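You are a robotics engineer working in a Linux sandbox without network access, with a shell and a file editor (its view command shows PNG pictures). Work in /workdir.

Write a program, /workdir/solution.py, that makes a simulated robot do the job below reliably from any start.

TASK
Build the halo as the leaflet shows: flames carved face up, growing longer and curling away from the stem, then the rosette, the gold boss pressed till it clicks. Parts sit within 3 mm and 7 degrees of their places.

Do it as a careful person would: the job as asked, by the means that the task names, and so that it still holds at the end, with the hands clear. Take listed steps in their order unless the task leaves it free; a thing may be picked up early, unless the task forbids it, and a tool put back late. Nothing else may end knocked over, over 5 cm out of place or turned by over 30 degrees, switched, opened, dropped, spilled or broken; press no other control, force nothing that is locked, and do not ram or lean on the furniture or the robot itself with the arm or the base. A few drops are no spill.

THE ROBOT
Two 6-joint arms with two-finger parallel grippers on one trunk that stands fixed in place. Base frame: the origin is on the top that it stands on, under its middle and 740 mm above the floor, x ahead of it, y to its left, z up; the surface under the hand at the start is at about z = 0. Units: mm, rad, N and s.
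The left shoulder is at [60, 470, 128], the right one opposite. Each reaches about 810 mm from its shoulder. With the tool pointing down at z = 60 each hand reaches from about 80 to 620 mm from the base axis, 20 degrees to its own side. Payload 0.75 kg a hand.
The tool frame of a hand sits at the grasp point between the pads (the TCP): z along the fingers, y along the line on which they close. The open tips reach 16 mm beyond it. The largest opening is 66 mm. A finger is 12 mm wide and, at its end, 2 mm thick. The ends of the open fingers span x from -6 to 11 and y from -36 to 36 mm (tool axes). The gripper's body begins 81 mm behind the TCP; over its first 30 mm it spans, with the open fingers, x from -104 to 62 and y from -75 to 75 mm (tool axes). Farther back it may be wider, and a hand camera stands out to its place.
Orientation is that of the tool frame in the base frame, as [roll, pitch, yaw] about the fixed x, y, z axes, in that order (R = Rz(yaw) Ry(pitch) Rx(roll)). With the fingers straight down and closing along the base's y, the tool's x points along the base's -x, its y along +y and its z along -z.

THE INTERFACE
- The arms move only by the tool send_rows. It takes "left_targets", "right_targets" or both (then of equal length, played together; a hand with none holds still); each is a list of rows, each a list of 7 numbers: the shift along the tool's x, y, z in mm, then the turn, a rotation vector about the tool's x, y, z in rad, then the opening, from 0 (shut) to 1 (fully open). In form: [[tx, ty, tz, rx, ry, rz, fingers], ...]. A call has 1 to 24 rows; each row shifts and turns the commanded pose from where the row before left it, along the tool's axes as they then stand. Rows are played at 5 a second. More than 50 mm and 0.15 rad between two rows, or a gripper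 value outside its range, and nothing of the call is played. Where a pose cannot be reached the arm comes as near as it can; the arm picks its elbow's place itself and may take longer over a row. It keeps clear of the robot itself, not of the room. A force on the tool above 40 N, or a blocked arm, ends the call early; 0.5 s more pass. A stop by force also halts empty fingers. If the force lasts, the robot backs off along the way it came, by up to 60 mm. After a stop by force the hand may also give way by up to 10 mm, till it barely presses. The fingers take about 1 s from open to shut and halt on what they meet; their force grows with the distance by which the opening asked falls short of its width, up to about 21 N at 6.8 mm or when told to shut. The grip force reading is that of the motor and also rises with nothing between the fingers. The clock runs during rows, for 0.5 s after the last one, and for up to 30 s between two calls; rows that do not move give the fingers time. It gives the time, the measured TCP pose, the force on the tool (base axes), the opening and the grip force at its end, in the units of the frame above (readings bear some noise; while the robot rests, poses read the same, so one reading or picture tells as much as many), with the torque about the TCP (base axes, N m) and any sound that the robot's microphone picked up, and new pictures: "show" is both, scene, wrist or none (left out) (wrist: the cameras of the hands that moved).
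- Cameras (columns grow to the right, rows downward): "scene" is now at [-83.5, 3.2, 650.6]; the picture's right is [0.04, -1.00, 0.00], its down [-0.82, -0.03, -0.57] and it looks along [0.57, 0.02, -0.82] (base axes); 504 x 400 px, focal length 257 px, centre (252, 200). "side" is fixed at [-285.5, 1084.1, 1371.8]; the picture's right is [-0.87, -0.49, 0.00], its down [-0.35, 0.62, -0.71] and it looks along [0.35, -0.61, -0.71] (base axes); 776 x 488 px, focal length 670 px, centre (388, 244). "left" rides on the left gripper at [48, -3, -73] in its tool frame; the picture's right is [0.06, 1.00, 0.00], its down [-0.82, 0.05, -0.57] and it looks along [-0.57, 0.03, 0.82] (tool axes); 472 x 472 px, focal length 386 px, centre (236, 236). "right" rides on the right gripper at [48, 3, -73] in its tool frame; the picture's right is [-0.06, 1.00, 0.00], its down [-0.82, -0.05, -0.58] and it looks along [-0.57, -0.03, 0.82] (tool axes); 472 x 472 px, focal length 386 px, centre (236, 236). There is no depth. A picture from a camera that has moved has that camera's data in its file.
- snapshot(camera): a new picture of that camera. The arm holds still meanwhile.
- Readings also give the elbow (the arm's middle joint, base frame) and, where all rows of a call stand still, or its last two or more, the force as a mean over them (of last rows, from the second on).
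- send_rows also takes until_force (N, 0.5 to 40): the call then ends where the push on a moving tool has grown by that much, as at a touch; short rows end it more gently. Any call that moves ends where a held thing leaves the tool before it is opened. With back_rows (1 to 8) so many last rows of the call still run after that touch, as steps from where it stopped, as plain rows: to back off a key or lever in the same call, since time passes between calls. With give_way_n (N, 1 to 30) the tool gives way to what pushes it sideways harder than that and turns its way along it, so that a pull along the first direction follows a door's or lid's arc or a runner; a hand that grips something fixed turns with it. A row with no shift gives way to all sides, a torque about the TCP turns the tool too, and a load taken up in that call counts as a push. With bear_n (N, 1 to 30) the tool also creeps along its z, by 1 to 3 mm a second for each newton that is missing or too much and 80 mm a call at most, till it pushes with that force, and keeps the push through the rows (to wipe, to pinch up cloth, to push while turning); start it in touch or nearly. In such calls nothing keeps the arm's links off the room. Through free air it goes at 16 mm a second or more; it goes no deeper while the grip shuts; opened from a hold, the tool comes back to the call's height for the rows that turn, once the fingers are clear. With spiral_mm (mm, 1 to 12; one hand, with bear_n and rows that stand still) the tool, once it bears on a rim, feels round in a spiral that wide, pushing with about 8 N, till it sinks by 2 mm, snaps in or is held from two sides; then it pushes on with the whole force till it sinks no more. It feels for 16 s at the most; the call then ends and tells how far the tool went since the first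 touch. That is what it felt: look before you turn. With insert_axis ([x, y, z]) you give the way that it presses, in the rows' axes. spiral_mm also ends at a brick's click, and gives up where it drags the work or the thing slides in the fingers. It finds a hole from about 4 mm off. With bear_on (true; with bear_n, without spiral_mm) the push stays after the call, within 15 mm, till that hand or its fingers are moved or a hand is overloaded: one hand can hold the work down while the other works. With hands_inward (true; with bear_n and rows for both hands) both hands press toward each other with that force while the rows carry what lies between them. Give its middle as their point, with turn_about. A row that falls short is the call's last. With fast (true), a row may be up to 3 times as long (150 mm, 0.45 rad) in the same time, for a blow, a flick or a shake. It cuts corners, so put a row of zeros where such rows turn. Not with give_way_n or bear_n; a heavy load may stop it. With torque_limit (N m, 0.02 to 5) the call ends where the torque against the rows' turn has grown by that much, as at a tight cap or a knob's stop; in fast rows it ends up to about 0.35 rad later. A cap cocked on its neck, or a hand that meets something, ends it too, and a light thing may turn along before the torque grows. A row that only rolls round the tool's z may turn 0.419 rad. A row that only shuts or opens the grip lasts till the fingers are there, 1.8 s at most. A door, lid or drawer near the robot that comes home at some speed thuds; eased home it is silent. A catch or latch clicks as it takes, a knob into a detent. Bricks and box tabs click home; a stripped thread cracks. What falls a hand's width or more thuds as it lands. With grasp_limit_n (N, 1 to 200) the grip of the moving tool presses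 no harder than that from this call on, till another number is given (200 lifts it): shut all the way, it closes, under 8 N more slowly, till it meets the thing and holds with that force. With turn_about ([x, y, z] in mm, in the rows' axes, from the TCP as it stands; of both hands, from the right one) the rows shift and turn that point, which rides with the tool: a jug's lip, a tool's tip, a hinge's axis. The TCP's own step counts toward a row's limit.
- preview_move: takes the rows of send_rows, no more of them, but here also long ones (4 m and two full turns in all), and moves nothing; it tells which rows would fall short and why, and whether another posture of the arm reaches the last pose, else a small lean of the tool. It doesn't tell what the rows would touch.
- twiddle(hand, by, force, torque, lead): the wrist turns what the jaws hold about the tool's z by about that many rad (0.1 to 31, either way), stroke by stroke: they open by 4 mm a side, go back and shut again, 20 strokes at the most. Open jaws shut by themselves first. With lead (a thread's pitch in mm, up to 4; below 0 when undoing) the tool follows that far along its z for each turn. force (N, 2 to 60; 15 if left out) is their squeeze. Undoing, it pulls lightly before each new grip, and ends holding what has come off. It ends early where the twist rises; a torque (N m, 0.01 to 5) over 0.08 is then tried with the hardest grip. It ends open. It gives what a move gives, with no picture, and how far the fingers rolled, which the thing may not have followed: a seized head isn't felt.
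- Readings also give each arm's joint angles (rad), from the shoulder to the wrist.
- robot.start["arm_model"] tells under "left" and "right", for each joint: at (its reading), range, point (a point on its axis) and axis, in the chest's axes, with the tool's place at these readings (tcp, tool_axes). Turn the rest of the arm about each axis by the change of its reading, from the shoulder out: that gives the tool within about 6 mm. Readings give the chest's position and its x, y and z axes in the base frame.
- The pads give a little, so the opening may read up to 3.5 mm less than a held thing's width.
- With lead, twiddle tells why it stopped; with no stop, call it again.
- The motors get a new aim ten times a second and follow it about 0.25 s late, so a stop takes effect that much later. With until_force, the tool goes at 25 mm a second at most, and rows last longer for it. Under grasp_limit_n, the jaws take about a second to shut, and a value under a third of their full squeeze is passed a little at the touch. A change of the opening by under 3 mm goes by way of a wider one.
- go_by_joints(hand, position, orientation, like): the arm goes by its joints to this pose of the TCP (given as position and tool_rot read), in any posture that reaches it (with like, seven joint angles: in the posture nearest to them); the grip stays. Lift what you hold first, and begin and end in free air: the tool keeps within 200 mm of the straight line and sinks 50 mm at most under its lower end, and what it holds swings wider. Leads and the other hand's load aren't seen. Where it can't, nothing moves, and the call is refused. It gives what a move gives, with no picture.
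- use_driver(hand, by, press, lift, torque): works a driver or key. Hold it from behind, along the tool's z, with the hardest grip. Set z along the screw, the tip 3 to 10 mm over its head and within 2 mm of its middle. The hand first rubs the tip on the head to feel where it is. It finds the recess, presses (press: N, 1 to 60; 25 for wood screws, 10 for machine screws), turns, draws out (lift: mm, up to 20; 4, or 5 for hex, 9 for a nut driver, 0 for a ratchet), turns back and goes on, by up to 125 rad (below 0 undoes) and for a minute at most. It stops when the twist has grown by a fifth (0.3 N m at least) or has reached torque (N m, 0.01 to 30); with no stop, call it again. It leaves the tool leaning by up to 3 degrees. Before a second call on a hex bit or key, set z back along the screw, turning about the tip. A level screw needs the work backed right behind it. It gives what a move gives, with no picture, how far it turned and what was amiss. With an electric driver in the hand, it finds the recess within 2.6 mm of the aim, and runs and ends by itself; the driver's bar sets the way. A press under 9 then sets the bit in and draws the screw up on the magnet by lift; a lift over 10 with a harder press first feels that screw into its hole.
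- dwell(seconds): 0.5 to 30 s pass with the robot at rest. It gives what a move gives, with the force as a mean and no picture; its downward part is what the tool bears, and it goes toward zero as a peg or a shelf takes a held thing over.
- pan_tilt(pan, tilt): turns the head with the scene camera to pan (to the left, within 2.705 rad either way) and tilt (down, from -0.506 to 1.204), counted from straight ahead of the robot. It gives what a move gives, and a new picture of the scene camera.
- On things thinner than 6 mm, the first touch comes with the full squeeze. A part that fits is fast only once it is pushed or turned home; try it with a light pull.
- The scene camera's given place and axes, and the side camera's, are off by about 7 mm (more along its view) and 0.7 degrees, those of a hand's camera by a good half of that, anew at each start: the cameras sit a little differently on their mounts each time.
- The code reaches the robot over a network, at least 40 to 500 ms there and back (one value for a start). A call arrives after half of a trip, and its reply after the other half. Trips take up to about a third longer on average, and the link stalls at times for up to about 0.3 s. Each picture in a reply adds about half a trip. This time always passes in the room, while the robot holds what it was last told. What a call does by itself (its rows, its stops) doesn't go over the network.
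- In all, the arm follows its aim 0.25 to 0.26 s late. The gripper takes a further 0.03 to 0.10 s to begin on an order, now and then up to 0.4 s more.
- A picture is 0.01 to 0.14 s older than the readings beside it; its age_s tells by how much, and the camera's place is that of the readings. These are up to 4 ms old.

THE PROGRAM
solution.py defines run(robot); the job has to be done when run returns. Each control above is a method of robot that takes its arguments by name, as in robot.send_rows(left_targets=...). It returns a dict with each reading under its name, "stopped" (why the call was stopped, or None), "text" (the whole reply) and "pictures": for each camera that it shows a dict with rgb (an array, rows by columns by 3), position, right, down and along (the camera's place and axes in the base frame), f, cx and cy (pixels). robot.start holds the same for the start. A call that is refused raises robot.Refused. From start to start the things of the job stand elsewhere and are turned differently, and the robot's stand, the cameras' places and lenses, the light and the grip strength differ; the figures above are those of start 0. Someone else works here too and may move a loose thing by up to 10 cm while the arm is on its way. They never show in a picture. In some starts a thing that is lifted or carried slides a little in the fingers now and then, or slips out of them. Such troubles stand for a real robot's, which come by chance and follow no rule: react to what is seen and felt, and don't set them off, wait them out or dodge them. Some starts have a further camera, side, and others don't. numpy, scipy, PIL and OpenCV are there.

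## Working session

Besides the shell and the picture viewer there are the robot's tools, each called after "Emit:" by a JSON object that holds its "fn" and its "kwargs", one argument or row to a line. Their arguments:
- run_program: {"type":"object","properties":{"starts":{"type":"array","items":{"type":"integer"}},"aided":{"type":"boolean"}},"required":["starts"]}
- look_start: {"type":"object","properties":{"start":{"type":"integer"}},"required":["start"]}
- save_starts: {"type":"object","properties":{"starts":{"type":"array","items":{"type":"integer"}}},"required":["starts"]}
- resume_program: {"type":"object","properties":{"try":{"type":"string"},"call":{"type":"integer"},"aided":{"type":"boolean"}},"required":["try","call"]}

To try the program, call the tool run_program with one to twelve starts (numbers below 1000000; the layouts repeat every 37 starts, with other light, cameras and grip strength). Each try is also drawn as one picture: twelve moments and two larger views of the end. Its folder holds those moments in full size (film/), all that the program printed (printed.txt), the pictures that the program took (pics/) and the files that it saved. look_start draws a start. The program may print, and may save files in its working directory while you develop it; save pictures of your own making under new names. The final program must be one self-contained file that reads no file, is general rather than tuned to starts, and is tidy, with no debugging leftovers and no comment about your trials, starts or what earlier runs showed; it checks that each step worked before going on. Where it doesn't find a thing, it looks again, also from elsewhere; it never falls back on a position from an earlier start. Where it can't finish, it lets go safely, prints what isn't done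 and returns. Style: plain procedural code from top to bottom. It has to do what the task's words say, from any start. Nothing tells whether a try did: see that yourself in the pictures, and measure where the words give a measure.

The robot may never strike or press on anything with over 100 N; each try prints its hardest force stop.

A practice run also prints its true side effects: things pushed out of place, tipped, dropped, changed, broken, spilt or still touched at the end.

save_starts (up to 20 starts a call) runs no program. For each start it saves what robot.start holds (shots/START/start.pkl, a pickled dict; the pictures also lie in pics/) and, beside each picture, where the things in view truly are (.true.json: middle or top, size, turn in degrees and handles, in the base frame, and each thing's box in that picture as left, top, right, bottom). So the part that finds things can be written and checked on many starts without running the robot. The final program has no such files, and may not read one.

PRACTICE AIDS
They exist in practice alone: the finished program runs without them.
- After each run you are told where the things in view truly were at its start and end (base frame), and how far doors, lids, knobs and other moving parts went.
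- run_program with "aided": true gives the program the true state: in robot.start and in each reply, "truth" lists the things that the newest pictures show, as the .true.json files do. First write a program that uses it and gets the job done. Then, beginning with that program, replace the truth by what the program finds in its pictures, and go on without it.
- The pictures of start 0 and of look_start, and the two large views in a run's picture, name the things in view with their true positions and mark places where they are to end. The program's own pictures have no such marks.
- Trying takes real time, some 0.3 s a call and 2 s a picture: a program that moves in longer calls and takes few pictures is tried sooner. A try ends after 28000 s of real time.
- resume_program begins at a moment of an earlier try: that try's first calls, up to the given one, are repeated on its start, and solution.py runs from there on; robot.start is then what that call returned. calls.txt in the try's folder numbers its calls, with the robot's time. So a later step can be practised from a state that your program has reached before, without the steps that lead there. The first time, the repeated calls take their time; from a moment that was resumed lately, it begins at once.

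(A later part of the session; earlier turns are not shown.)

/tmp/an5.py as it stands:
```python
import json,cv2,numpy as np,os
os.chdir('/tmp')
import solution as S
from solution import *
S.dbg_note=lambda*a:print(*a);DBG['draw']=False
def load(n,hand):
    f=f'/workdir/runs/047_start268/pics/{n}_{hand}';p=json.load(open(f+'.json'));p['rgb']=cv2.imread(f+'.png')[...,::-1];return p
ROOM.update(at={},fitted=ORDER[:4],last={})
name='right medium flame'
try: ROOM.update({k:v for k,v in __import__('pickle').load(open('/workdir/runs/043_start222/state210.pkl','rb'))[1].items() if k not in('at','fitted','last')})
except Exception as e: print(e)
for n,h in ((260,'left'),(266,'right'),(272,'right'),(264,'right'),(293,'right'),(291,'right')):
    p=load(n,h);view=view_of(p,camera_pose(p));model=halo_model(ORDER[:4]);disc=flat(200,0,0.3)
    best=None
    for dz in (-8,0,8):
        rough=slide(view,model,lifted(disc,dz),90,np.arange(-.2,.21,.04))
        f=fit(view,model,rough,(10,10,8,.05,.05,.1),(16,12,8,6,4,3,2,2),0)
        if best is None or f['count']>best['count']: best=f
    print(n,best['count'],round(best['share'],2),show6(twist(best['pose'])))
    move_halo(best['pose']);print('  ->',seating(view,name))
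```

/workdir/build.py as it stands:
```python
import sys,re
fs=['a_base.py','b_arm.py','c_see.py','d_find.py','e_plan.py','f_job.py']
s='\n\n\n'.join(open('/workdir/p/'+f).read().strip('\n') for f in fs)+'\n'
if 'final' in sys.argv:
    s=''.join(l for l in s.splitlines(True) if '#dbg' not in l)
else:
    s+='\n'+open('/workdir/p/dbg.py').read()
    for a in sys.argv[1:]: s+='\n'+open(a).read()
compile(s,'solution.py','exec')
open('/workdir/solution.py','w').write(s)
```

```bash
cd /workdir && cat p/c_see.py p/e_plan.py
```

```text
# ---------------------------------------------------------------- pictures

def tones(colours):
    """How red and how yellow colours are, whatever their brightness."""
    red, green, blue = np.moveaxis(colours, -1, 0)
    return (red - green) / (red + green + 12), (green - blue) / (green + blue + 12)


def warmth(view, colours):
    """How far colours are from the table's towards those of the part sought; any part's, if none is."""
    red, yellow = [tone - table for tone, table in zip(tones(colours), view['table'])]
    yellow = yellow + (colours[..., :2].min(-1) - 150).clip(0, 60) / 400    # strong light washes the yellow out
    if view['sought'] == ROSETTE:
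        return 1.25 * yellow - np.maximum(red - 0.27, 0)
    if view['sought'] == BOSS:
        return yellow - 0.6 * np.maximum(red, 0)
    return np.maximum(red, yellow) - view['stain']


def tuned(view, name, stain=0):
    """The same view, with the colours of this part standing out, even from ground that is stained so much."""
    view = dict(view, sought=name and PART[name]['real'], stain=stain)
    return dict(view, warmth=warmth(view, view['smooth']))


def view_of(picture, pose):
    image = picture['rgb'].astype(np.float32)
    smooth = cv2.GaussianBlur(image, (0, 0), 0.9)
    red, yellow = tones(smooth)
    greenest = red < min(np.percentile(red, 20), np.percentile(red, 2) + 0.04)
    view = dict(image=image, smooth=smooth, pose=pose, lens=(picture['f'], picture['cx'] - 0.5, picture['cy'] - 0.5),
                table=(np.median(red[greenest]), np.median(yellow[greenest])), hidden=np.zeros(red.shape, np.uint8))
    return tuned(view, None)


def hand_view(hand):
    """The picture that the hand's camera has of this moment, with what the fingers hide."""
    if hand not in ROOM['reply'].get('pictures', {}):
        send(hand, [], look=True)
    view = view_of(ROOM['reply']['pictures'][hand], tool(hand) @ mount(hand))
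    inner = opening(hand) / 2
    fingers = [[np.array([[8.5 + 0.19 * s, side * inner, 16 - s], [8.5 + 0.19 * s, side * outer, 16 - s],
                          [-1.5 - 0.37 * s, side * outer, 16 - s], [-1.5 - 0.37 * s, side * inner, 16 - s]])
                for s, outer in ((0, inner + 2), (70, inner + 41))] for side in (1, -1)]
    view.update(hand=hand, q=ARM[hand]['q'], hidden=cover(view, dict(solids=fingers), tool(hand), 15))
    return view


def project(lens, points):
    return points[..., :2] / np.maximum(points[..., 2:], 5) * lens[0] + lens[1:]


def pixel_of(view, points):
    return project(view['lens'], apply(inv(view['pose']), points))


def on_table(view, pixel, height=7):
    ray = view['pose'][:3, :3] @ np.r_[(np.asarray(pixel) - view['lens'][1:]) / view['lens'][0], 1]
    return view['pose'][:3, 3] + ray * (height - view['pose'][2, 3]) / min(ray[2], -0.01)


def paint(shape, lens, model, seen):
    """The silhouette of a model whose pose in the camera's frame is seen."""
    mask = np.zeros(shape, np.uint8)
    for solid in model['solids']:
        low, top = [np.round(project(lens, apply(seen, ring)).clip(-9000, 9000) * 16).astype(np.int32)
                    for ring in solid]
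        cv2.fillPoly(mask, [low], 1, shift=4)
        cv2.fillPoly(mask, [top], 1, shift=4)
        for side in np.stack([low, np.roll(low, -1, 0), np.roll(top, -1, 0), top], 1):
            cv2.fillConvexPoly(mask, side, 1, shift=4)
    return mask


def cover(view, model, pose, grown=11):
    """The pixels that a model at a pose takes up, with a margin."""
    mask = paint(view['warmth'].shape, view['lens'], model, inv(view['pose']) @ pose)
    return cv2.dilate(mask, np.ones((grown, grown)))


def sample(mask, pixels, outside):
    columns, rows = np.round(pixels).astype(int).T
    inside = (columns >= 0) & (rows >= 0) & (columns < mask.shape[1]) & (rows < mask.shape[0])
    return np.where(inside, mask[rows.clip(0, mask.shape[0] - 1), columns.clip(0, mask.shape[1] - 1)], outside)


def contour(view, model, seen, hidden):
    """The model's points that lie on its visible outline, with their pixels and outward normals."""
    f, cx, cy = view['lens']
    points = apply(seen, model['points'])
    pixels = project(view['lens'], points)
    along = project(view['lens'], points + 0.1 * model['ways'] @ seen[:3, :3].T) - pixels
    length = norm(along, axis=1)
    normals = np.c_[along[:, 1], -along[:, 0]] / (length[:, None] + 1e-12)
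    mask = paint(np.multiply(hidden.shape, 2), (2 * f, 2 * cx + 0.5, 2 * cy + 0.5), model, seen)
    ahead, behind = [sample(mask, 2 * (pixels + side * normals) + 0.5, 1) for side in (1, -1)]
    normals[ahead > behind] *= -1
    keep = ((ahead != behind) & (sample(mask, 2 * (pixels + 3 * normals) + 0.5, 1) == 0)
            & (sample(mask, 2 * (pixels - 2.5 * normals) + 0.5, 0) == 1) & (length * points[:, 2] > 0.03 * f)
            & (points[:, 2] > 5) & (sample(hidden, pixels, 1) == 0)
            & (pixels > 4).all(1) & (pixels < np.array(hidden.shape[::-1]) - 5).all(1))
    return model['points'][keep], pixels[keep], normals[keep]


def find_edges(view, pixels, normals, reach):
    """For each pixel, how far along its normal the part gives way to the table, and how sure that is."""
    steps = np.arange(-reach - 3, reach + 3.01, 0.5)
    lines = pixels[:, None] + steps[None, :, None] * normals[:, None]
    across = np.c_[-normals[:, 1], normals[:, 0]][:, None]
    profile = np.mean([cv2.remap(view['image'], (lines + k * across).astype(np.float32), None, cv2.INTER_LINEAR,
                                 borderMode=cv2.BORDER_REPLICATE) for k in (-1, 0, 1)], 0)
    n = len(steps) - 12
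    inner, outer = [sum(profile[:, k:k + n] for k in ks) / 3 for ks in ((0, 1, 2), (10, 11, 12))]
    warm_in, warm_out = warmth(view, inner), warmth(view, outer)
    score = (norm(profile[:, 7:n + 7] - profile[:, 5:n + 5], axis=2) * np.exp(-0.8 * (steps[6:n + 6] / reach) ** 2)
             * (warm_in > 0.14) * (warm_in - warm_out > 0.09) * np.interp(warm_out, (0.08, 0.16, 0.25), (1, 0.2, 0)))
    rows, best = np.arange(len(pixels)), score.argmax(1)
    inner, outer = inner[rows, best], outer[rows, best]
    blend = np.einsum('nkc,nc->nk', profile[rows[:, None], best[:, None] + np.arange(13)], outer - inner)
    rise = np.diff(blend, axis=1).clip(0)[:, 2:10] ** 2
    fraction = rise @ (np.arange(8) - 3.5) / 2 / (rise.sum(1) + 1e-9)
    glare = 0.34 * (outer - inner).sum(1) / ((outer + inner).sum(1) + 1e-6) - 0.05
    return steps[best + 6] + fraction + glare, (score[rows, best] > 0) * (norm(outer - inner, axis=1) / 30).clip(0, 1)


def fit(view, model, pose, spread, searches, hidden=0, start=None, about=(0, 0, 0)):
    """Fits a model's outline to the picture. spread tells how far it may be from the pose, about a point of its own.

    searches tells for each round how many pixels off an edge is sought.
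    Gives the pose, the information on it, and the number and the share of outline points that agree.
    """
    expected, prior = inv(view['pose']) @ pose, np.diag(1 / np.array(spread, float) ** 2)
    there, back = frame(about), inv(frame(about))
    seen = expected if start is None else inv(view['pose']) @ start
    for reach in searches:
        points, pixels, normals = contour(view, model, seen, view['hidden'] | hidden)
        if len(points) < 12:
            return dict(pose=pose, count=0, share=0)
        offsets, sure = find_edges(view, pixels, normals, reach)
        edges = pixels + offsets[:, None] * normals
        for k in range(4):
            p = apply(seen, points)
            misses = ((edges - project(view['lens'], p)) * normals).sum(1)
            slope = np.c_[normals, -(normals * p[:, :2]).sum(1) / p[:, 2]] * view['lens'][0] / p[:, 2:] @ seen[:3, :3]
            slope = np.c_[slope, np.cross(points - about, slope)]
            weights = 4 * sure / (1 + (misses / (max(reach / 4, 0.4) / (1 + k / 2) + 0.15)) ** 2) ** 2
            information = slope.T @ (slope * weights[:, None])
            pull = slope.T @ (weights * misses) - prior @ twist(back @ inv(expected) @ seen @ there)
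            change = np.linalg.solve(information + prior, pull)
            seen = seen @ there @ frame(change[:3], turn(change[3:])) @ back
    agree = (sure > 0) & (abs(misses) < max(1, 0.45 * view['lens'][0] / p[:, 2].mean()))
    dbg_fit(view, edges - misses[:, None] * normals, agree) #dbg
    return dict(pose=view['pose'] @ seen, seen=seen, information=information, count=agree.sum(), share=agree.mean())


def good(found, share=0.65):
    return found['count'] >= 20 and found['share'] >= share


def slide(view, model, pose, reach, angles, scales=(1,), hidden=0):
    """Slides a model's silhouette over the picture, by up to reach pixels, and gives the pose that suits best."""
    signs = ((view['warmth'] - 0.15) / 0.05).clip(-1, 1).astype(np.float32)
    signs[cv2.dilate(view['hidden'] | hidden, np.ones((9, 9))) > 0] = 0
    signs = cv2.copyMakeBorder(signs, reach, reach, reach, reach, cv2.BORDER_CONSTANT, value=0)
    seen, centre, band, trials = inv(view['pose']) @ pose, model['centre'], np.ones((15, 15)), []
    for angle in angles:
        for scale in scales:
            trial = frame(apply(seen, centre) * (scale - 1)) @ seen @ frame(centre) @ rz(angle) @ frame(-centre)
            mask = paint(view['warmth'].shape, view['lens'], model, trial)
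            pattern = (mask - cv2.erode(mask, band)).astype(np.float32) - (cv2.dilate(mask, band) - mask)
            _, score, _, place = cv2.minMaxLoc(cv2.matchTemplate(signs, pattern, cv2.TM_CCORR))
            moved = (np.array(place) - reach) / view['lens'][0] * apply(trial, centre)[2]
            trials.append((score / (abs(pattern).sum() + 1), view['pose'] @ shift(*moved, 0) @ trial))
    return max(trials, key=lambda trial: trial[0])[1]


def relief(view, name, pose):
    """How strongly the top of a flat part is shaded, per mm: a carved face much more so than a plain back."""
    part = PART[name]
    top = max(part['solids'][0], key=lambda ring: ring[0, 2])
    scale = view['lens'][0] / apply(inv(view['pose']) @ pose, part['centre'])[2]
    inside = cover(view, dict(solids=[(top, top)]), pose, 1) > view['hidden']
    inside = cv2.distanceTransform(inside.astype(np.uint8), cv2.DIST_L2, 3) > 2 * scale + 1
    shade = cv2.GaussianBlur(np.log(view['image'].sum(2) + 40), (0, 0), 0.6 * scale)
    return scale * np.median(np.hypot(*np.gradient(shade))[inside]) if inside.sum() > 50 else 0.02


def hollow(view, pose):
    """Whether the middle of the boss's top has shadows much darker than the ring around it, as its hole has."""
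    hole, inner, outer = [cover(view, dict(solids=[(circle(radius, 16.4),) * 2]), pose, 1)
                          for radius in (5.2, 6.8, 9.6)]
    if not (hole.any() and (outer > inner).any()):
        return False
    brightness = view['image'].sum(2)
    return np.percentile(brightness[hole > 0], 8) < 0.52 * np.percentile(brightness[outer > inner], 30)


def faces(view, name, pose):
    """Whether a part that fits the picture at this pose has the top that it should have, lying as it does."""
    lies = PART[name]['lies']
    if lies not in ('face up', 'face down') or name == DISC:
        return True
    dbg_note('   faces', name, hollow(view, pose) if PART[name]['real'] == BOSS else round(relief(view, name, pose), 3)) #dbg
    if PART[name]['real'] == BOSS:
        return hollow(view, pose) == (lies == 'face down')
    return relief(view, name, pose) > 0.018 if lies == 'face up' else relief(view, name, pose) < 0.025


def blobs(view, threshold, known=0):
    """The patches of wood or gold: mask, place on the table, area in square mm, and whether each is seen whole."""
    mask = cv2.morphologyEx((view['warmth'] > threshold).astype(np.uint8), cv2.MORPH_CLOSE, np.ones((3, 3)))
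    _, labels, stats, centres = cv2.connectedComponentsWithStats((mask > known).astype(np.uint8))
    cut = view['hidden'] > 0
    cut[[0, -1]] = cut[:, [0, -1]] = True
    found = []
    for k in np.flatnonzero(stats[1:, 4] >= 12) + 1:
        place, right, below = [on_table(view, centres[k] + step) for step in ((0, 0), (1, 0), (0, 1))]
        area = stats[k, 4] * norm(np.cross(right - place, below - place))
        if (180 < area < 24000 and 0 < place[0] < np.interp(place[1], *ROOM['foot']) + 10
                and ROOM['right wall'] < place[1] < 520 and off_shoulders(place) > 95):
            patch = labels == k
            if view['sought'] == BOSS:      # highlights leave gaps in the gold
                hull = cv2.convexHull(np.argwhere(patch)[:, ::-1].astype(np.int32))
                patch = cv2.fillConvexPoly(patch.astype(np.uint8), hull, 1) > 0
                area *= patch.sum() / stats[k, 4]
            found.append(dict(mask=patch, box=stats[k, :4], place=place, area=area, whole=cut[patch].mean() < 0.004))
    return found


def over(view, blob, name):
    """The place of a part's centre, if a blob shows that part."""
    return on_table(view, pixel_of(view, blob['place']), PART[name]['centre'][2])


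def likeness(view, blob, names):
    """For each of these parts, how well its silhouette can overlap a blob, and at what pose; the best first."""
    f, cx, cy = view['lens']
    x, y, width, height = blob['box']
    side = int(1.5 * max(width, height)) + 2
    left, top, zoom = x + (width - side) / 2, y + (height - side) / 2, 96 / side
    crop = zoom * np.array([[1, 0, -left], [0, 1, -top]])
    target = cv2.warpAffine(blob['mask'].astype(np.float32), crop, (96, 96)) > 0.5
    lens, results = (f * zoom, (cx - left) * zoom, (cy - top) * zoom), []
    for name in names:
        part, place, trials = PART[name], over(view, blob, name), []
        if 0.75 < blob['area'] / part['area'] < 2.4:
            for angle in np.arange(0, 2 * np.pi / part['turns'] - 0.01, np.pi / 24):
                pose = frame(place) @ rz(angle) @ frame(-part['centre'])
                mask = paint(target.shape, lens, part, inv(view['pose']) @ pose) > 0
                trials.append(((mask & target).sum() / (mask | target).sum(), name, pose))
            results.append(max(trials, key=lambda trial: trial[0]))
    return sorted(results, key=lambda result: -result[0])


def overlap_of(view, name, pose, blob, known=0):
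    mask = cover(view, PART[name], pose, 1) > known
    return (mask & blob['mask']).sum() / (mask | blob['mask']).sum()


def identify(view, blob, names):
    """Which of these parts a blob in a hand camera's picture shows, with its pose; or None."""
    results = []
    for _, name, pose in likeness(view, blob, names)[:4]:
        found = fit(view, PART[name], pose, (6, 6, 4, 0.02, 0.02, 0.2), (6, 4, 3, 2, 2))
        overlap = overlap_of(view, name, found['pose'], blob)
        dbg_note('   like', name, round(overlap, 2), round(found['share'], 2), found['count'], found['pose'][:3, 3]) #dbg
        if (overlap + found['share'] > 1.62 and good(found, 0.7)
                and abs(found['pose'][2, 3]) < 0.05 * view['pose'][2, 3] and faces(view, name, found['pose'])):
            results.append((2 * overlap + found['share'], name, found['pose']))
    return max(results, key=lambda result: result[0])[1:] if results else None


def beside(blob):
    return any(distance([blob['place'][:2]], name) < 40 for name in ROOM['at'])


def make_out(view, names, known):
    """Which of these forms of a part touches or leans on the known parts, with its pose; or None."""
    results = []
    for blob in blobs(view, 0.17, known):
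        for name in names:
            part = PART[name]
            if not (blob['whole'] and 0.35 < blob['area'] / part['area'] < 2.4):
                continue
            if part['lies'] in ('face up', 'face down'):
                spread, about = (8, 8, 7.5, 0.15, 0.15, 0.15), (0, 0, 0)
            else:
                spread, about = (8, 8, 1.5, 0.03, 0.03, 0.15), part['centre']
            for sector in np.array_split(np.arange(0, 2 * np.pi / part['turns'] - 0.01, np.pi / 24), 4):
                rough = slide(view, part, frame(over(view, blob, name) - part['centre']), 35, sector, hidden=known)
                found = fit(view, part, rough, spread, (10, 8, 5, 3, 2, 2), known, about=about)
                overlap = overlap_of(view, name, found['pose'], blob, known)
                dbg_note('   make out', name, round(overlap, 2), round(found['share'], 2), found['count'], show6(twist(found['pose']))) #dbg
                if (overlap > 0.78 and good(found, 0.75) and -8 < found['pose'][2, 3] < (35 if beside(blob) else 8)
                        and faces(view, name, found['pose'])):
                    results.append((2 * overlap + found['share'], name, found['pose']))
    return max(results, key=lambda result: result[0])[1:] if results else None


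def trace(view, name, around, reach, angles):
    """The pose of a flame that lies on top of other wood, found by the directions of its edges; or None."""
    part, step, half, height = PART[name], 0.7, 84, 29.6
    span = np.arange(-reach - half * step, reach + half * step, step)
    grid = np.stack(np.meshgrid(span, span, [height]), -1)[:, :, 0] + [*around[:2], 0]
    pixels = pixel_of(view, grid).astype(np.float32)
    image = cv2.remap(view['smooth'], pixels, None, cv2.INTER_LINEAR, borderMode=cv2.BORDER_REPLICATE)
    shown = cv2.remap(1 - view['hidden'], pixels, None, cv2.INTER_NEAREST).astype(np.float32)
    down, right = np.gradient(np.log(image + 20), axis=(0, 1))
    edges = ((right + 1j * down) ** 2).sum(2)
    edges = cv2.GaussianBlur(np.dstack([edges.real, edges.imag]) / (abs(edges) + 0.0016)[..., None], (0, 0), 1)
    layers = (np.dstack([edges, warmth(view, image) < 0.12]) * shown[..., None]).astype(np.float32)
    top, centres = (part['points'][:, 2] > 13) & (abs(part['ways'][:, 2]) < 0.7), grid[half:-half, half:-half]
    known = [(heading(pose), on_table(view, pixel_of(view, apply(pose, [*PART[other]['centre'][:2], 14])), height))
             for other, pose in ROOM['at'].items() if other in FLAMES and other != part['real']]
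    trials = []
    for angle in angles:
        pose = rz(angle) @ frame(-part['centre'])
        outline, corners = [np.round(apply(pose, points)[:, :2] / step).astype(np.int32) + half
                            for points in (part['points'][top], part['solids'][0][1])]
        inside = cv2.fillPoly(np.zeros((2 * half + 1,) * 2, np.float32), [corners], 1)
        pattern = np.dstack([0 * inside, 0 * inside, -1.5 * inside / inside.sum()])
        ways = (part['ways'][top] @ [1, 1j, 0] * np.exp(1j * angle)) ** 2
        pattern[outline[:, 1], outline[:, 0], :2] = -np.c_[ways.real, ways.imag] / top.sum()
        score = cv2.matchTemplate(layers, pattern, cv2.TM_CCORR)
        for bearing, centre in known:
            if np.cos(angle - bearing) > 0.7:
                score[norm(centres - centre, axis=2) < 16] = 0
        _, best, _, (column, row) = cv2.minMaxLoc(score)
        trials.append((best, shift(*centres[row, column, :2], 23) @ pose))
    best, pose = max(trials, key=lambda trial: trial[0])
    dbg_note('   trace', name, round(best, 2), show6(twist(pose)), apply(pose, part['centre']), dbg_tell(name)) #dbg
    return pose if best > 0.42 and faces(view, name, pose) else None


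def map_table(view):
    """Finds in the head camera's picture where the table is covered, and where it ends at walls and leaflets."""
    xs, ys = np.arange(0, 800, 3.), np.arange(-720, 600, 3.)
    grid = np.stack(np.meshgrid(xs, ys, [0.], indexing='ij'), -1)[:, :, 0]
    pixels = pixel_of(view, grid).astype(np.float32)
    red, yellow = tones(cv2.remap(view['smooth'], pixels, None, cv2.INTER_LINEAR))
    green = (yellow - red > 0.5 * (view['table'][1] - view['table'][0])).astype(np.uint8)
    _, labels, stats, _ = cv2.connectedComponentsWithStats(cv2.morphologyEx(green, cv2.MORPH_OPEN, np.ones((5, 5))))
    table = labels == 1 + stats[1:, 4].argmax()
    far = cv2.morphologyEx((table * xs[:, None]).max(0)[None], cv2.MORPH_CLOSE, np.ones((1, 39)))[0]
    ROOM['right wall'] = np.percentile(ys[table[(xs > 200) & (xs < 640)].argmax(1)], 20)
    ROOM['back wall'] = np.percentile(far, 90)
    facing = ((abs(np.roll(far, 4) - np.roll(far, -4)) < 14) & (far > 380)).astype(np.uint8)
    facing = cv2.morphologyEx(facing[None], cv2.MORPH_OPEN, np.ones((1, 21)))[0]
    foot = cv2.erode(np.where(facing, far, ROOM['back wall'])[None], np.ones((1, 15)))[0]
    ROOM['foot'] = (ys, foot)
    ROOM['covered'] = grid[::2, ::2][~table[::2, ::2]]


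# ---------------------------------------------------------------- planning

LEANS = [(0, 0)] + [(pitch * i, roll * j) for pitch, roll in ((0.2, 0), (0, 0.14), (0.4, 0), (0.2, 0.14), (0.4, 0.14),
                                                              (0.6, 0), (0.6, 0.14))
                    for i in ((1, -1) if pitch else (1,)) for j in ((1, -1) if roll else (1,))]


def footprint(name, pose):
    return apply(pose, PART[name]['footprint'])[:, :2]


def distance(points, name):
    return cdist(points, footprint(name, ROOM['at'][name])).min()


def open_width(name):
    return min(PART[name]['width'] + 17, FULL_OPENING)


def grasps(name, lean=(0, 0)):
    """The tool's poses in the part's frame for taking it. A flame's first one has the camera over its tenon."""
    part, (pitch, roll) = PART[name], lean
    rise = 5 * abs(pitch) + open_width(name) / 2 * abs(roll)
    return [lifted(frame(part['grip']), rise) @ rz((2 * k + (part['real'] == ROSETTE)) * np.pi / part['sides']) @ DOWN
            @ ry(pitch) @ rx(roll) @ inv(TIP) for k in range(part['sides'])]


def working_grasps(name):
    """The grasps in which a part can be fitted or, if it lies wrongly, be turned over."""
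    part = PART[name]
    return grasps(name, (part['pitch'], 0))[:1 if part['sides'] == 2 and part['lies'] != 'on edge' else None]


def can_take(hand, name, pose, grasp, spare=2):
    """Whether the hand gets to a part that lies at this pose, with room for its open fingers."""
    if not reaches(hand, pose @ grasp, spare):
        return False
    half = open_width(name) / 2
    fingers = apply(pose @ grasp, [(x, side * (half + y), z) for side in (1, -1)
                                   for x, y, z in ((-2, 2, 16), (9, 2, 16), (-6, 8, 2), (11, 8, 2))])
    if any(point[2] < 40 and room_at(point[:2], name) < 16 + 4 * spare
           for point in apply(pose @ grasp, BODY_SHAPE)):
        return False
    if name != DISC and DISC in ROOM['at'] and cdist(fingers[:, :2], [ROOM['at'][DISC][:2, 3]]).min() < 8 + spare:
        return False
    return all(distance(fingers[:, :2], other) > 3 + spare for other, place in ROOM['at'].items()
               if other != name and place[2, 3] + 14 > fingers[:, 2].min())


def strain(hand, pose):
    """A measure of how awkward a pose of the tool is for the arm."""
    q = joints_for(hand, pose)
    return max(0, 1.3 - q[2]) + 0.1 * abs(q[5])


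def place_of(name, disc, turns=0):
    return disc @ PART[name]['place'] @ rz(2 * np.pi * turns / PART[name]['turns'])


def easiest_turns(hand, name, grasp, disc):
    """Of the ways in which a held part fits, the one that suits the arm best."""
    return min(range(PART[name]['turns']), key=lambda turns: strain(hand, place_of(name, disc, turns) @ grasp))


def plan_fitting(name, pose, disc):
    """The hand and the upright grasp that take a part from this pose straight to its place, or None."""
    plans = []
    for hand in SIDE:
        takes = [grasp for grasp in working_grasps(name) if can_take(hand, name, pose, grasp)]
        if takes:
            grasp = min(takes, key=lambda grasp: strain(hand, pose @ grasp))
            goal = place_of(name, disc, easiest_turns(hand, name, grasp, disc)) @ grasp
            if reaches(hand, goal):
                plans.append((strain(hand, pose @ grasp) + 2 * strain(hand, goal), hand, grasp))
    return min(plans, key=lambda plan: plan[0])[1:] if plans else None


def plan_move(name, spots):
    """The hand, the plainest grasp and the first of these spots for moving a part, or None."""
    pose = ROOM['at'][name]
    for lean in LEANS:
        takes = [(hand, grasp) for hand in SIDE for grasp in grasps(name, lean) if can_take(hand, name, pose, grasp)]
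        takes.sort(key=lambda way: strain(way[0], pose @ way[1]))
        for spot in spots if takes else ():
            for hand, grasp in takes:
                if can_take(hand, name, spot, grasp, 4):
                    return hand, grasp, spot
    return None


def in_the_way(name, disc):
    """The loose parts that lie where this part, or the disc, has to go."""
    points = footprint(name, place_of(name, disc))
    return [other for other in loose() if other != name and distance(points, other) < 20]


def workable(disc, spare, hands=2):
    """Whether so many hands can reach each empty slot of a disc at this pose, and its flame has room there."""
    empty = [name for name in FLAMES if name not in ROOM['fitted']]
    return (all(sum(reaches(hand, place_of(name, disc) @ grasps(name)[0], spare) for hand in SIDE) >= hands
                for name in empty)
            and all(clearance(apply(place_of(name, disc), PART[name]['footprint'])) > spare + 4
                    for name in [DISC] + empty))


def choose_site():
    """The workable pose for the disc at which the fewest parts have to be moved out of the way."""
    sites = [flat(x, 0, angle) for x in (200, 210, 220) for angle in np.arange(0, 2 * np.pi, np.pi / 60)]
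    for spare in (6, 4, 2):
        costs = []
        for site in sites:
            if workable(site, spare):
                moved = {other for name in [DISC] + FLAMES for other in in_the_way(name, site)
                         if name == DISC or ORDER.index(other) > ORDER.index(name)}
                costs.append((len(moved) + site[0, 3] / 100, site))
        if costs:
            return min(costs, key=lambda cost: cost[0])[1]
    return None


def room_at(point, name):
    """How far a point of the table is from the nearest thing other than this part."""
    return min([distance([point], other) for other in ROOM['at'] if other != name]
               + [cdist([point], ROOM['clutter']).min()])


def free_spots(name, pose, hand, grasp):
    """Free poses on the table near this one, clear of the halo's site, at which a hand gets to a part in this grasp."""
    part, site, near = PART[name], ROOM['site'], pose[:2, 3]
    size = norm(part['footprint'] - part['centre'], axis=1).max()
    places = [np.array([x, y]) for x in range(130, 480, 20) for y in range(-390, 391, 20)]
    spots = []
    for p in sorted(places, key=lambda p: norm(p - near) + 2 * abs(norm(p - SHOULDER[hand][:2]) - 360)):
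        if (len(spots) < 120 and norm(p - site[:2, 3]) > 165 + size and room_at(p, name) > size + 22
                and clearance(circle(size + 12, 0) + [*p, 0]) > 0):
            turned = [flat(*p, azimuth(hand, p) + angle) @ shift(*-part['centre'][:2], 0)
                      for angle in (0, 0.7, -0.7, 1.4, -1.4, 2.1, -2.1)]
            spots += [spot for spot in turned if can_take(hand, name, spot, grasp, 6)]
    return spots


def tipped(name, grasp):
    """The tool's pose when it has tipped a part past its balance, just above the table, and the way the part falls.

    Both are given in the frame of the part as it lay; it comes down about there again.
    """
    part = PART[name]
    axis = np.array([1, 0, 0]) if part['lies'] == 'on edge' else -grasp[:3, 1]
    pose = frame(part['centre'], turn(part['tipping'] * axis)) @ frame(-part['centre'])
    rise = -min(apply(pose, part['points'])[:, 2].min() - 2, apply(pose @ grasp, HAND_SHAPE)[:, 2].min() - 4,
                apply(pose @ grasp, BODY_SHAPE)[:, 2].min() - 12)
    fall = np.cross(axis, [0, 0, 1])
    return frame(fall * -(part['centre'][2] + rise) + [0, 0, rise]) @ pose @ grasp, fall


def plan_tipping(name):
    """The hand, the grasp and the spot for turning a part that lies wrongly; or None."""
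    pose = ROOM['at'][name]
    takes = [(hand, grasp) for hand in SIDE for grasp in working_grasps(name) if can_take(hand, name, pose, grasp)]
    for hand, grasp in sorted(takes, key=lambda way: strain(way[0], pose @ way[1])):
        release, fall = tipped(name, grasp)
        for spot in free_spots(name, pose, hand, release):
            if can_take(hand, name, spot, frame(25 * fall) @ release) and reaches(hand, lifted(spot @ release, 70), 4):
                return hand, grasp, spot
    return None
```

```bash
cd /workdir && python3 build.py && cat p/dbg.py && PYTHONPATH=$PYTHONPATH:/workdir python3 /tmp/an5.py
```

```text
import pickle, os, time
np.set_printoptions(precision=1,suppress=True,linewidth=170)
DBG=dict(calls=0,log=[],view=None,marks=[],n=0,t0=time.time())
def dbg_note(*a):
    DBG.setdefault('file',open('log.txt','a'));print(*a,file=DBG['file'],flush=True)
def say(*a):
    dbg_note('##',DBG['calls'],*a)
def show6(e): return '[%.1f %.1f %.1f | %.1f %.1f %.1f]'%tuple(np.r_[e[:3],np.degrees(e[3:])])
def dbg_call(hand,r,complete):
    DBG['calls']+=1;dbg_truth(r)
    extra=[l for l in r['text'].split('\n') if not l.split(':')[0] in r and not l.startswith(('left','right','chest','head','time'))]
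    dbg_note(DBG['calls'],hand[0],'t%.0f'%r['time'],(tool(hand)@TIP)[:3,3],'F',r[hand+'_wrist_force'],'op',r[hand+'_opening'],'P' if r.get('pictures') else '','STOP? HEARD '+str(r['heard']) if r.get('heard') else '','' if complete else 'STOP '+str(r['stopped']),' '.join(extra)[:300])
def dbg_miss(hand,end,run=np.zeros(6)):
    A=ARM[hand];dbg_note('    miss',show6(gap(tool(hand)@TIP,tool_at(hand,end)@TIP)),'dq',1000*(A['q']-end),'lead',1000*(A['aim']-A['q']),'run',(1000*run).astype(int))
    if 0: open('slack.txt','a').write(' '.join(map(str,[SIDE[hand],int(A['hold'] is not None),*A['q'],*A['aim'],*end,*run]))+'\n')
def dbg_flush():
    v=DBG['view']
    if v is None or not DBG.get('draw',True): return
    o=cv2.resize(v['image'].astype(np.uint8),None,fx=1.5,fy=1.5,interpolation=cv2.INTER_CUBIC)
    for P,A in DBG['marks']:
        for p,a in zip((P+.5)*1.5-.5,A): cv2.circle(o,(int(round(p[0])),int(round(p[1]))),1,(0,255,255) if a else (255,0,255),-1)
    cv2.imwrite('v%03d.jpg'%DBG['n'],o[...,::-1])
def dbg_fit(v,P,A):
    if DBG['view'] is None or v['image'] is not DBG['view']['image']: DBG.update(view=v,marks=[],n=DBG['calls'])
    DBG['marks'].append((P,A));dbg_flush()
def dbg_save(tag=''):
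    pickle.dump((ARM,{k:v for k,v in ROOM.items() if k not in('robot','reply')},DBG['calls']),open('state%03d.pkl'%DBG['calls'],'wb'));say('saved',tag)
def dbg_load(robot,f):
    a,r,DBG['calls']=pickle.load(open(f,'rb'));ARM.update(a);ROOM.update(r,robot=robot,reply=robot.start)
def dbg_other(t):
    DBG['calls']+=1;dbg_note(DBG['calls'],t)
TNAME={'halo disc':DISC,'lotus rosette':ROSETTE,'gold boss':BOSS}
def dbg_pose(t):
    n=TNAME.get(t['name'],t['name']);a=np.radians(t['yaw'])
    if n==DISC: T=flat(*t['centre'][:2],a+np.pi/2)@shift(26,0,0)
    elif n not in FLAMES: T=flat(*t['centre'][:2],a)
    else: P=PART[n]['solids'][0][0];T=flat(*t['centre'][:2],a)@frame(-(P.min(0)+P.max(0))/2)
    return lifted(T,t['foot_top_z'][0])
def dbg_truth(r):
    for t in r.get('truth',[]): DBG.setdefault('truth',{})[TNAME.get(t['name'],t['name'])]=t;DBG.setdefault('first',{}).setdefault(t['name'],t)
def dbg_tell(name):
    t=DBG.get('truth',{}).get(name)
    return t and (t['centre'],t['yaw'],'tilt',t['tilt'],t['foot_top_z'])
def dbg_end():
    dbg_truth(ROOM['robot'].snapshot(camera='scene'));T=DBG.get('truth',{})
    if DISC in T:
        for n in ORDER:
            if n in T:
                e=twist(inv(place_of(n,dbg_pose(T[DISC])))@dbg_pose(T[n]))
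                if n not in FLAMES: e[5]=(e[5]+np.pi/8)%(np.pi/4)-np.pi/8
                say('TRUE',n,show6(e),'tilt',T[n]['tilt'],T[n]['foot_top_z'])
    for n,t in T.items():
        if n not in KIT and n in DBG['first']:
            d=norm(np.subtract(t['centre'],DBG['first'][n]['centre']))
            if d>2: say('TRUE MOVED',n,round(d),DBG['first'][n]['centre'],t['centre'])
    say('END real %.0f s cpu %.0f s'%(time.time()-DBG['t0'],time.process_time()))
260 40 0.32 [206.9 15.6 -6.0 | -1.2 -0.4 17.3]
## 0 seated right medium flame 162 1.0 [-2.1 0.4 15.9 | -0.2 13.3 -1.0]
  -> None
266 124 0.71 [207.4 8.0 1.0 | 1.5 1.5 12.3]
## 0 seated right medium flame 157 1.0 [-0.5 -0.0 11.0 | -0.2 10.6 -0.4]
  -> None
272 126 0.7 [207.4 8.1 0.9 | 1.1 1.5 12.3]
## 0 seated right medium flame 153 1.0 [-0.4 -0.1 10.5 | -0.3 10.7 -0.4]
  -> None
264 370 0.69 [206.0 8.2 2.0 | -0.1 2.7 12.7]
## 0 seated right medium flame 169 0.99 [-1.0 -0.5 10.0 | 1.9 11.6 -0.1]
  -> None
293 171 0.66 [214.9 5.3 5.4 | 1.2 2.5 11.6]
## 0 seated right medium flame 167 0.99 [-0.8 -0.8 5.8 | -3.4 6.5 -0.3]
  -> 5.800390925339627
291 436 0.81 [207.6 4.4 0.5 | -0.1 1.5 12.5]
## 0 seated right medium flame 106 0.84 [-0.6 -0.1 5.4 | 0.3 6.0 -0.9]
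  -> 5.3869228478602516
```

```bash
cd /workdir && ls runs/047_start268 | head; grep -n -i "stop\|force" runs/047_start268/calls.txt | head -10 | cut -c1-300; wc -l runs/047_start268/calls.txt; sed -n 1,5p runs/047_start268/calls.txt | cut -c1-250; cat runs/047_start268/printed.txt | head -20
```

```text
calls.txt
film
film.png
pics
printed.txt
solution.py
899 runs/047_start268/calls.txt
1 4.5 s send_rows
2 6.8 s send_rows
3 8.0 s pan_tilt
4 9.4 s pan_tilt
5 10.4 s go_by_joints
The right long flame has slipped out of the fingers.
Not done: left short flame, right short flame, left tiny flame, right tiny flame, rosette, boss
```

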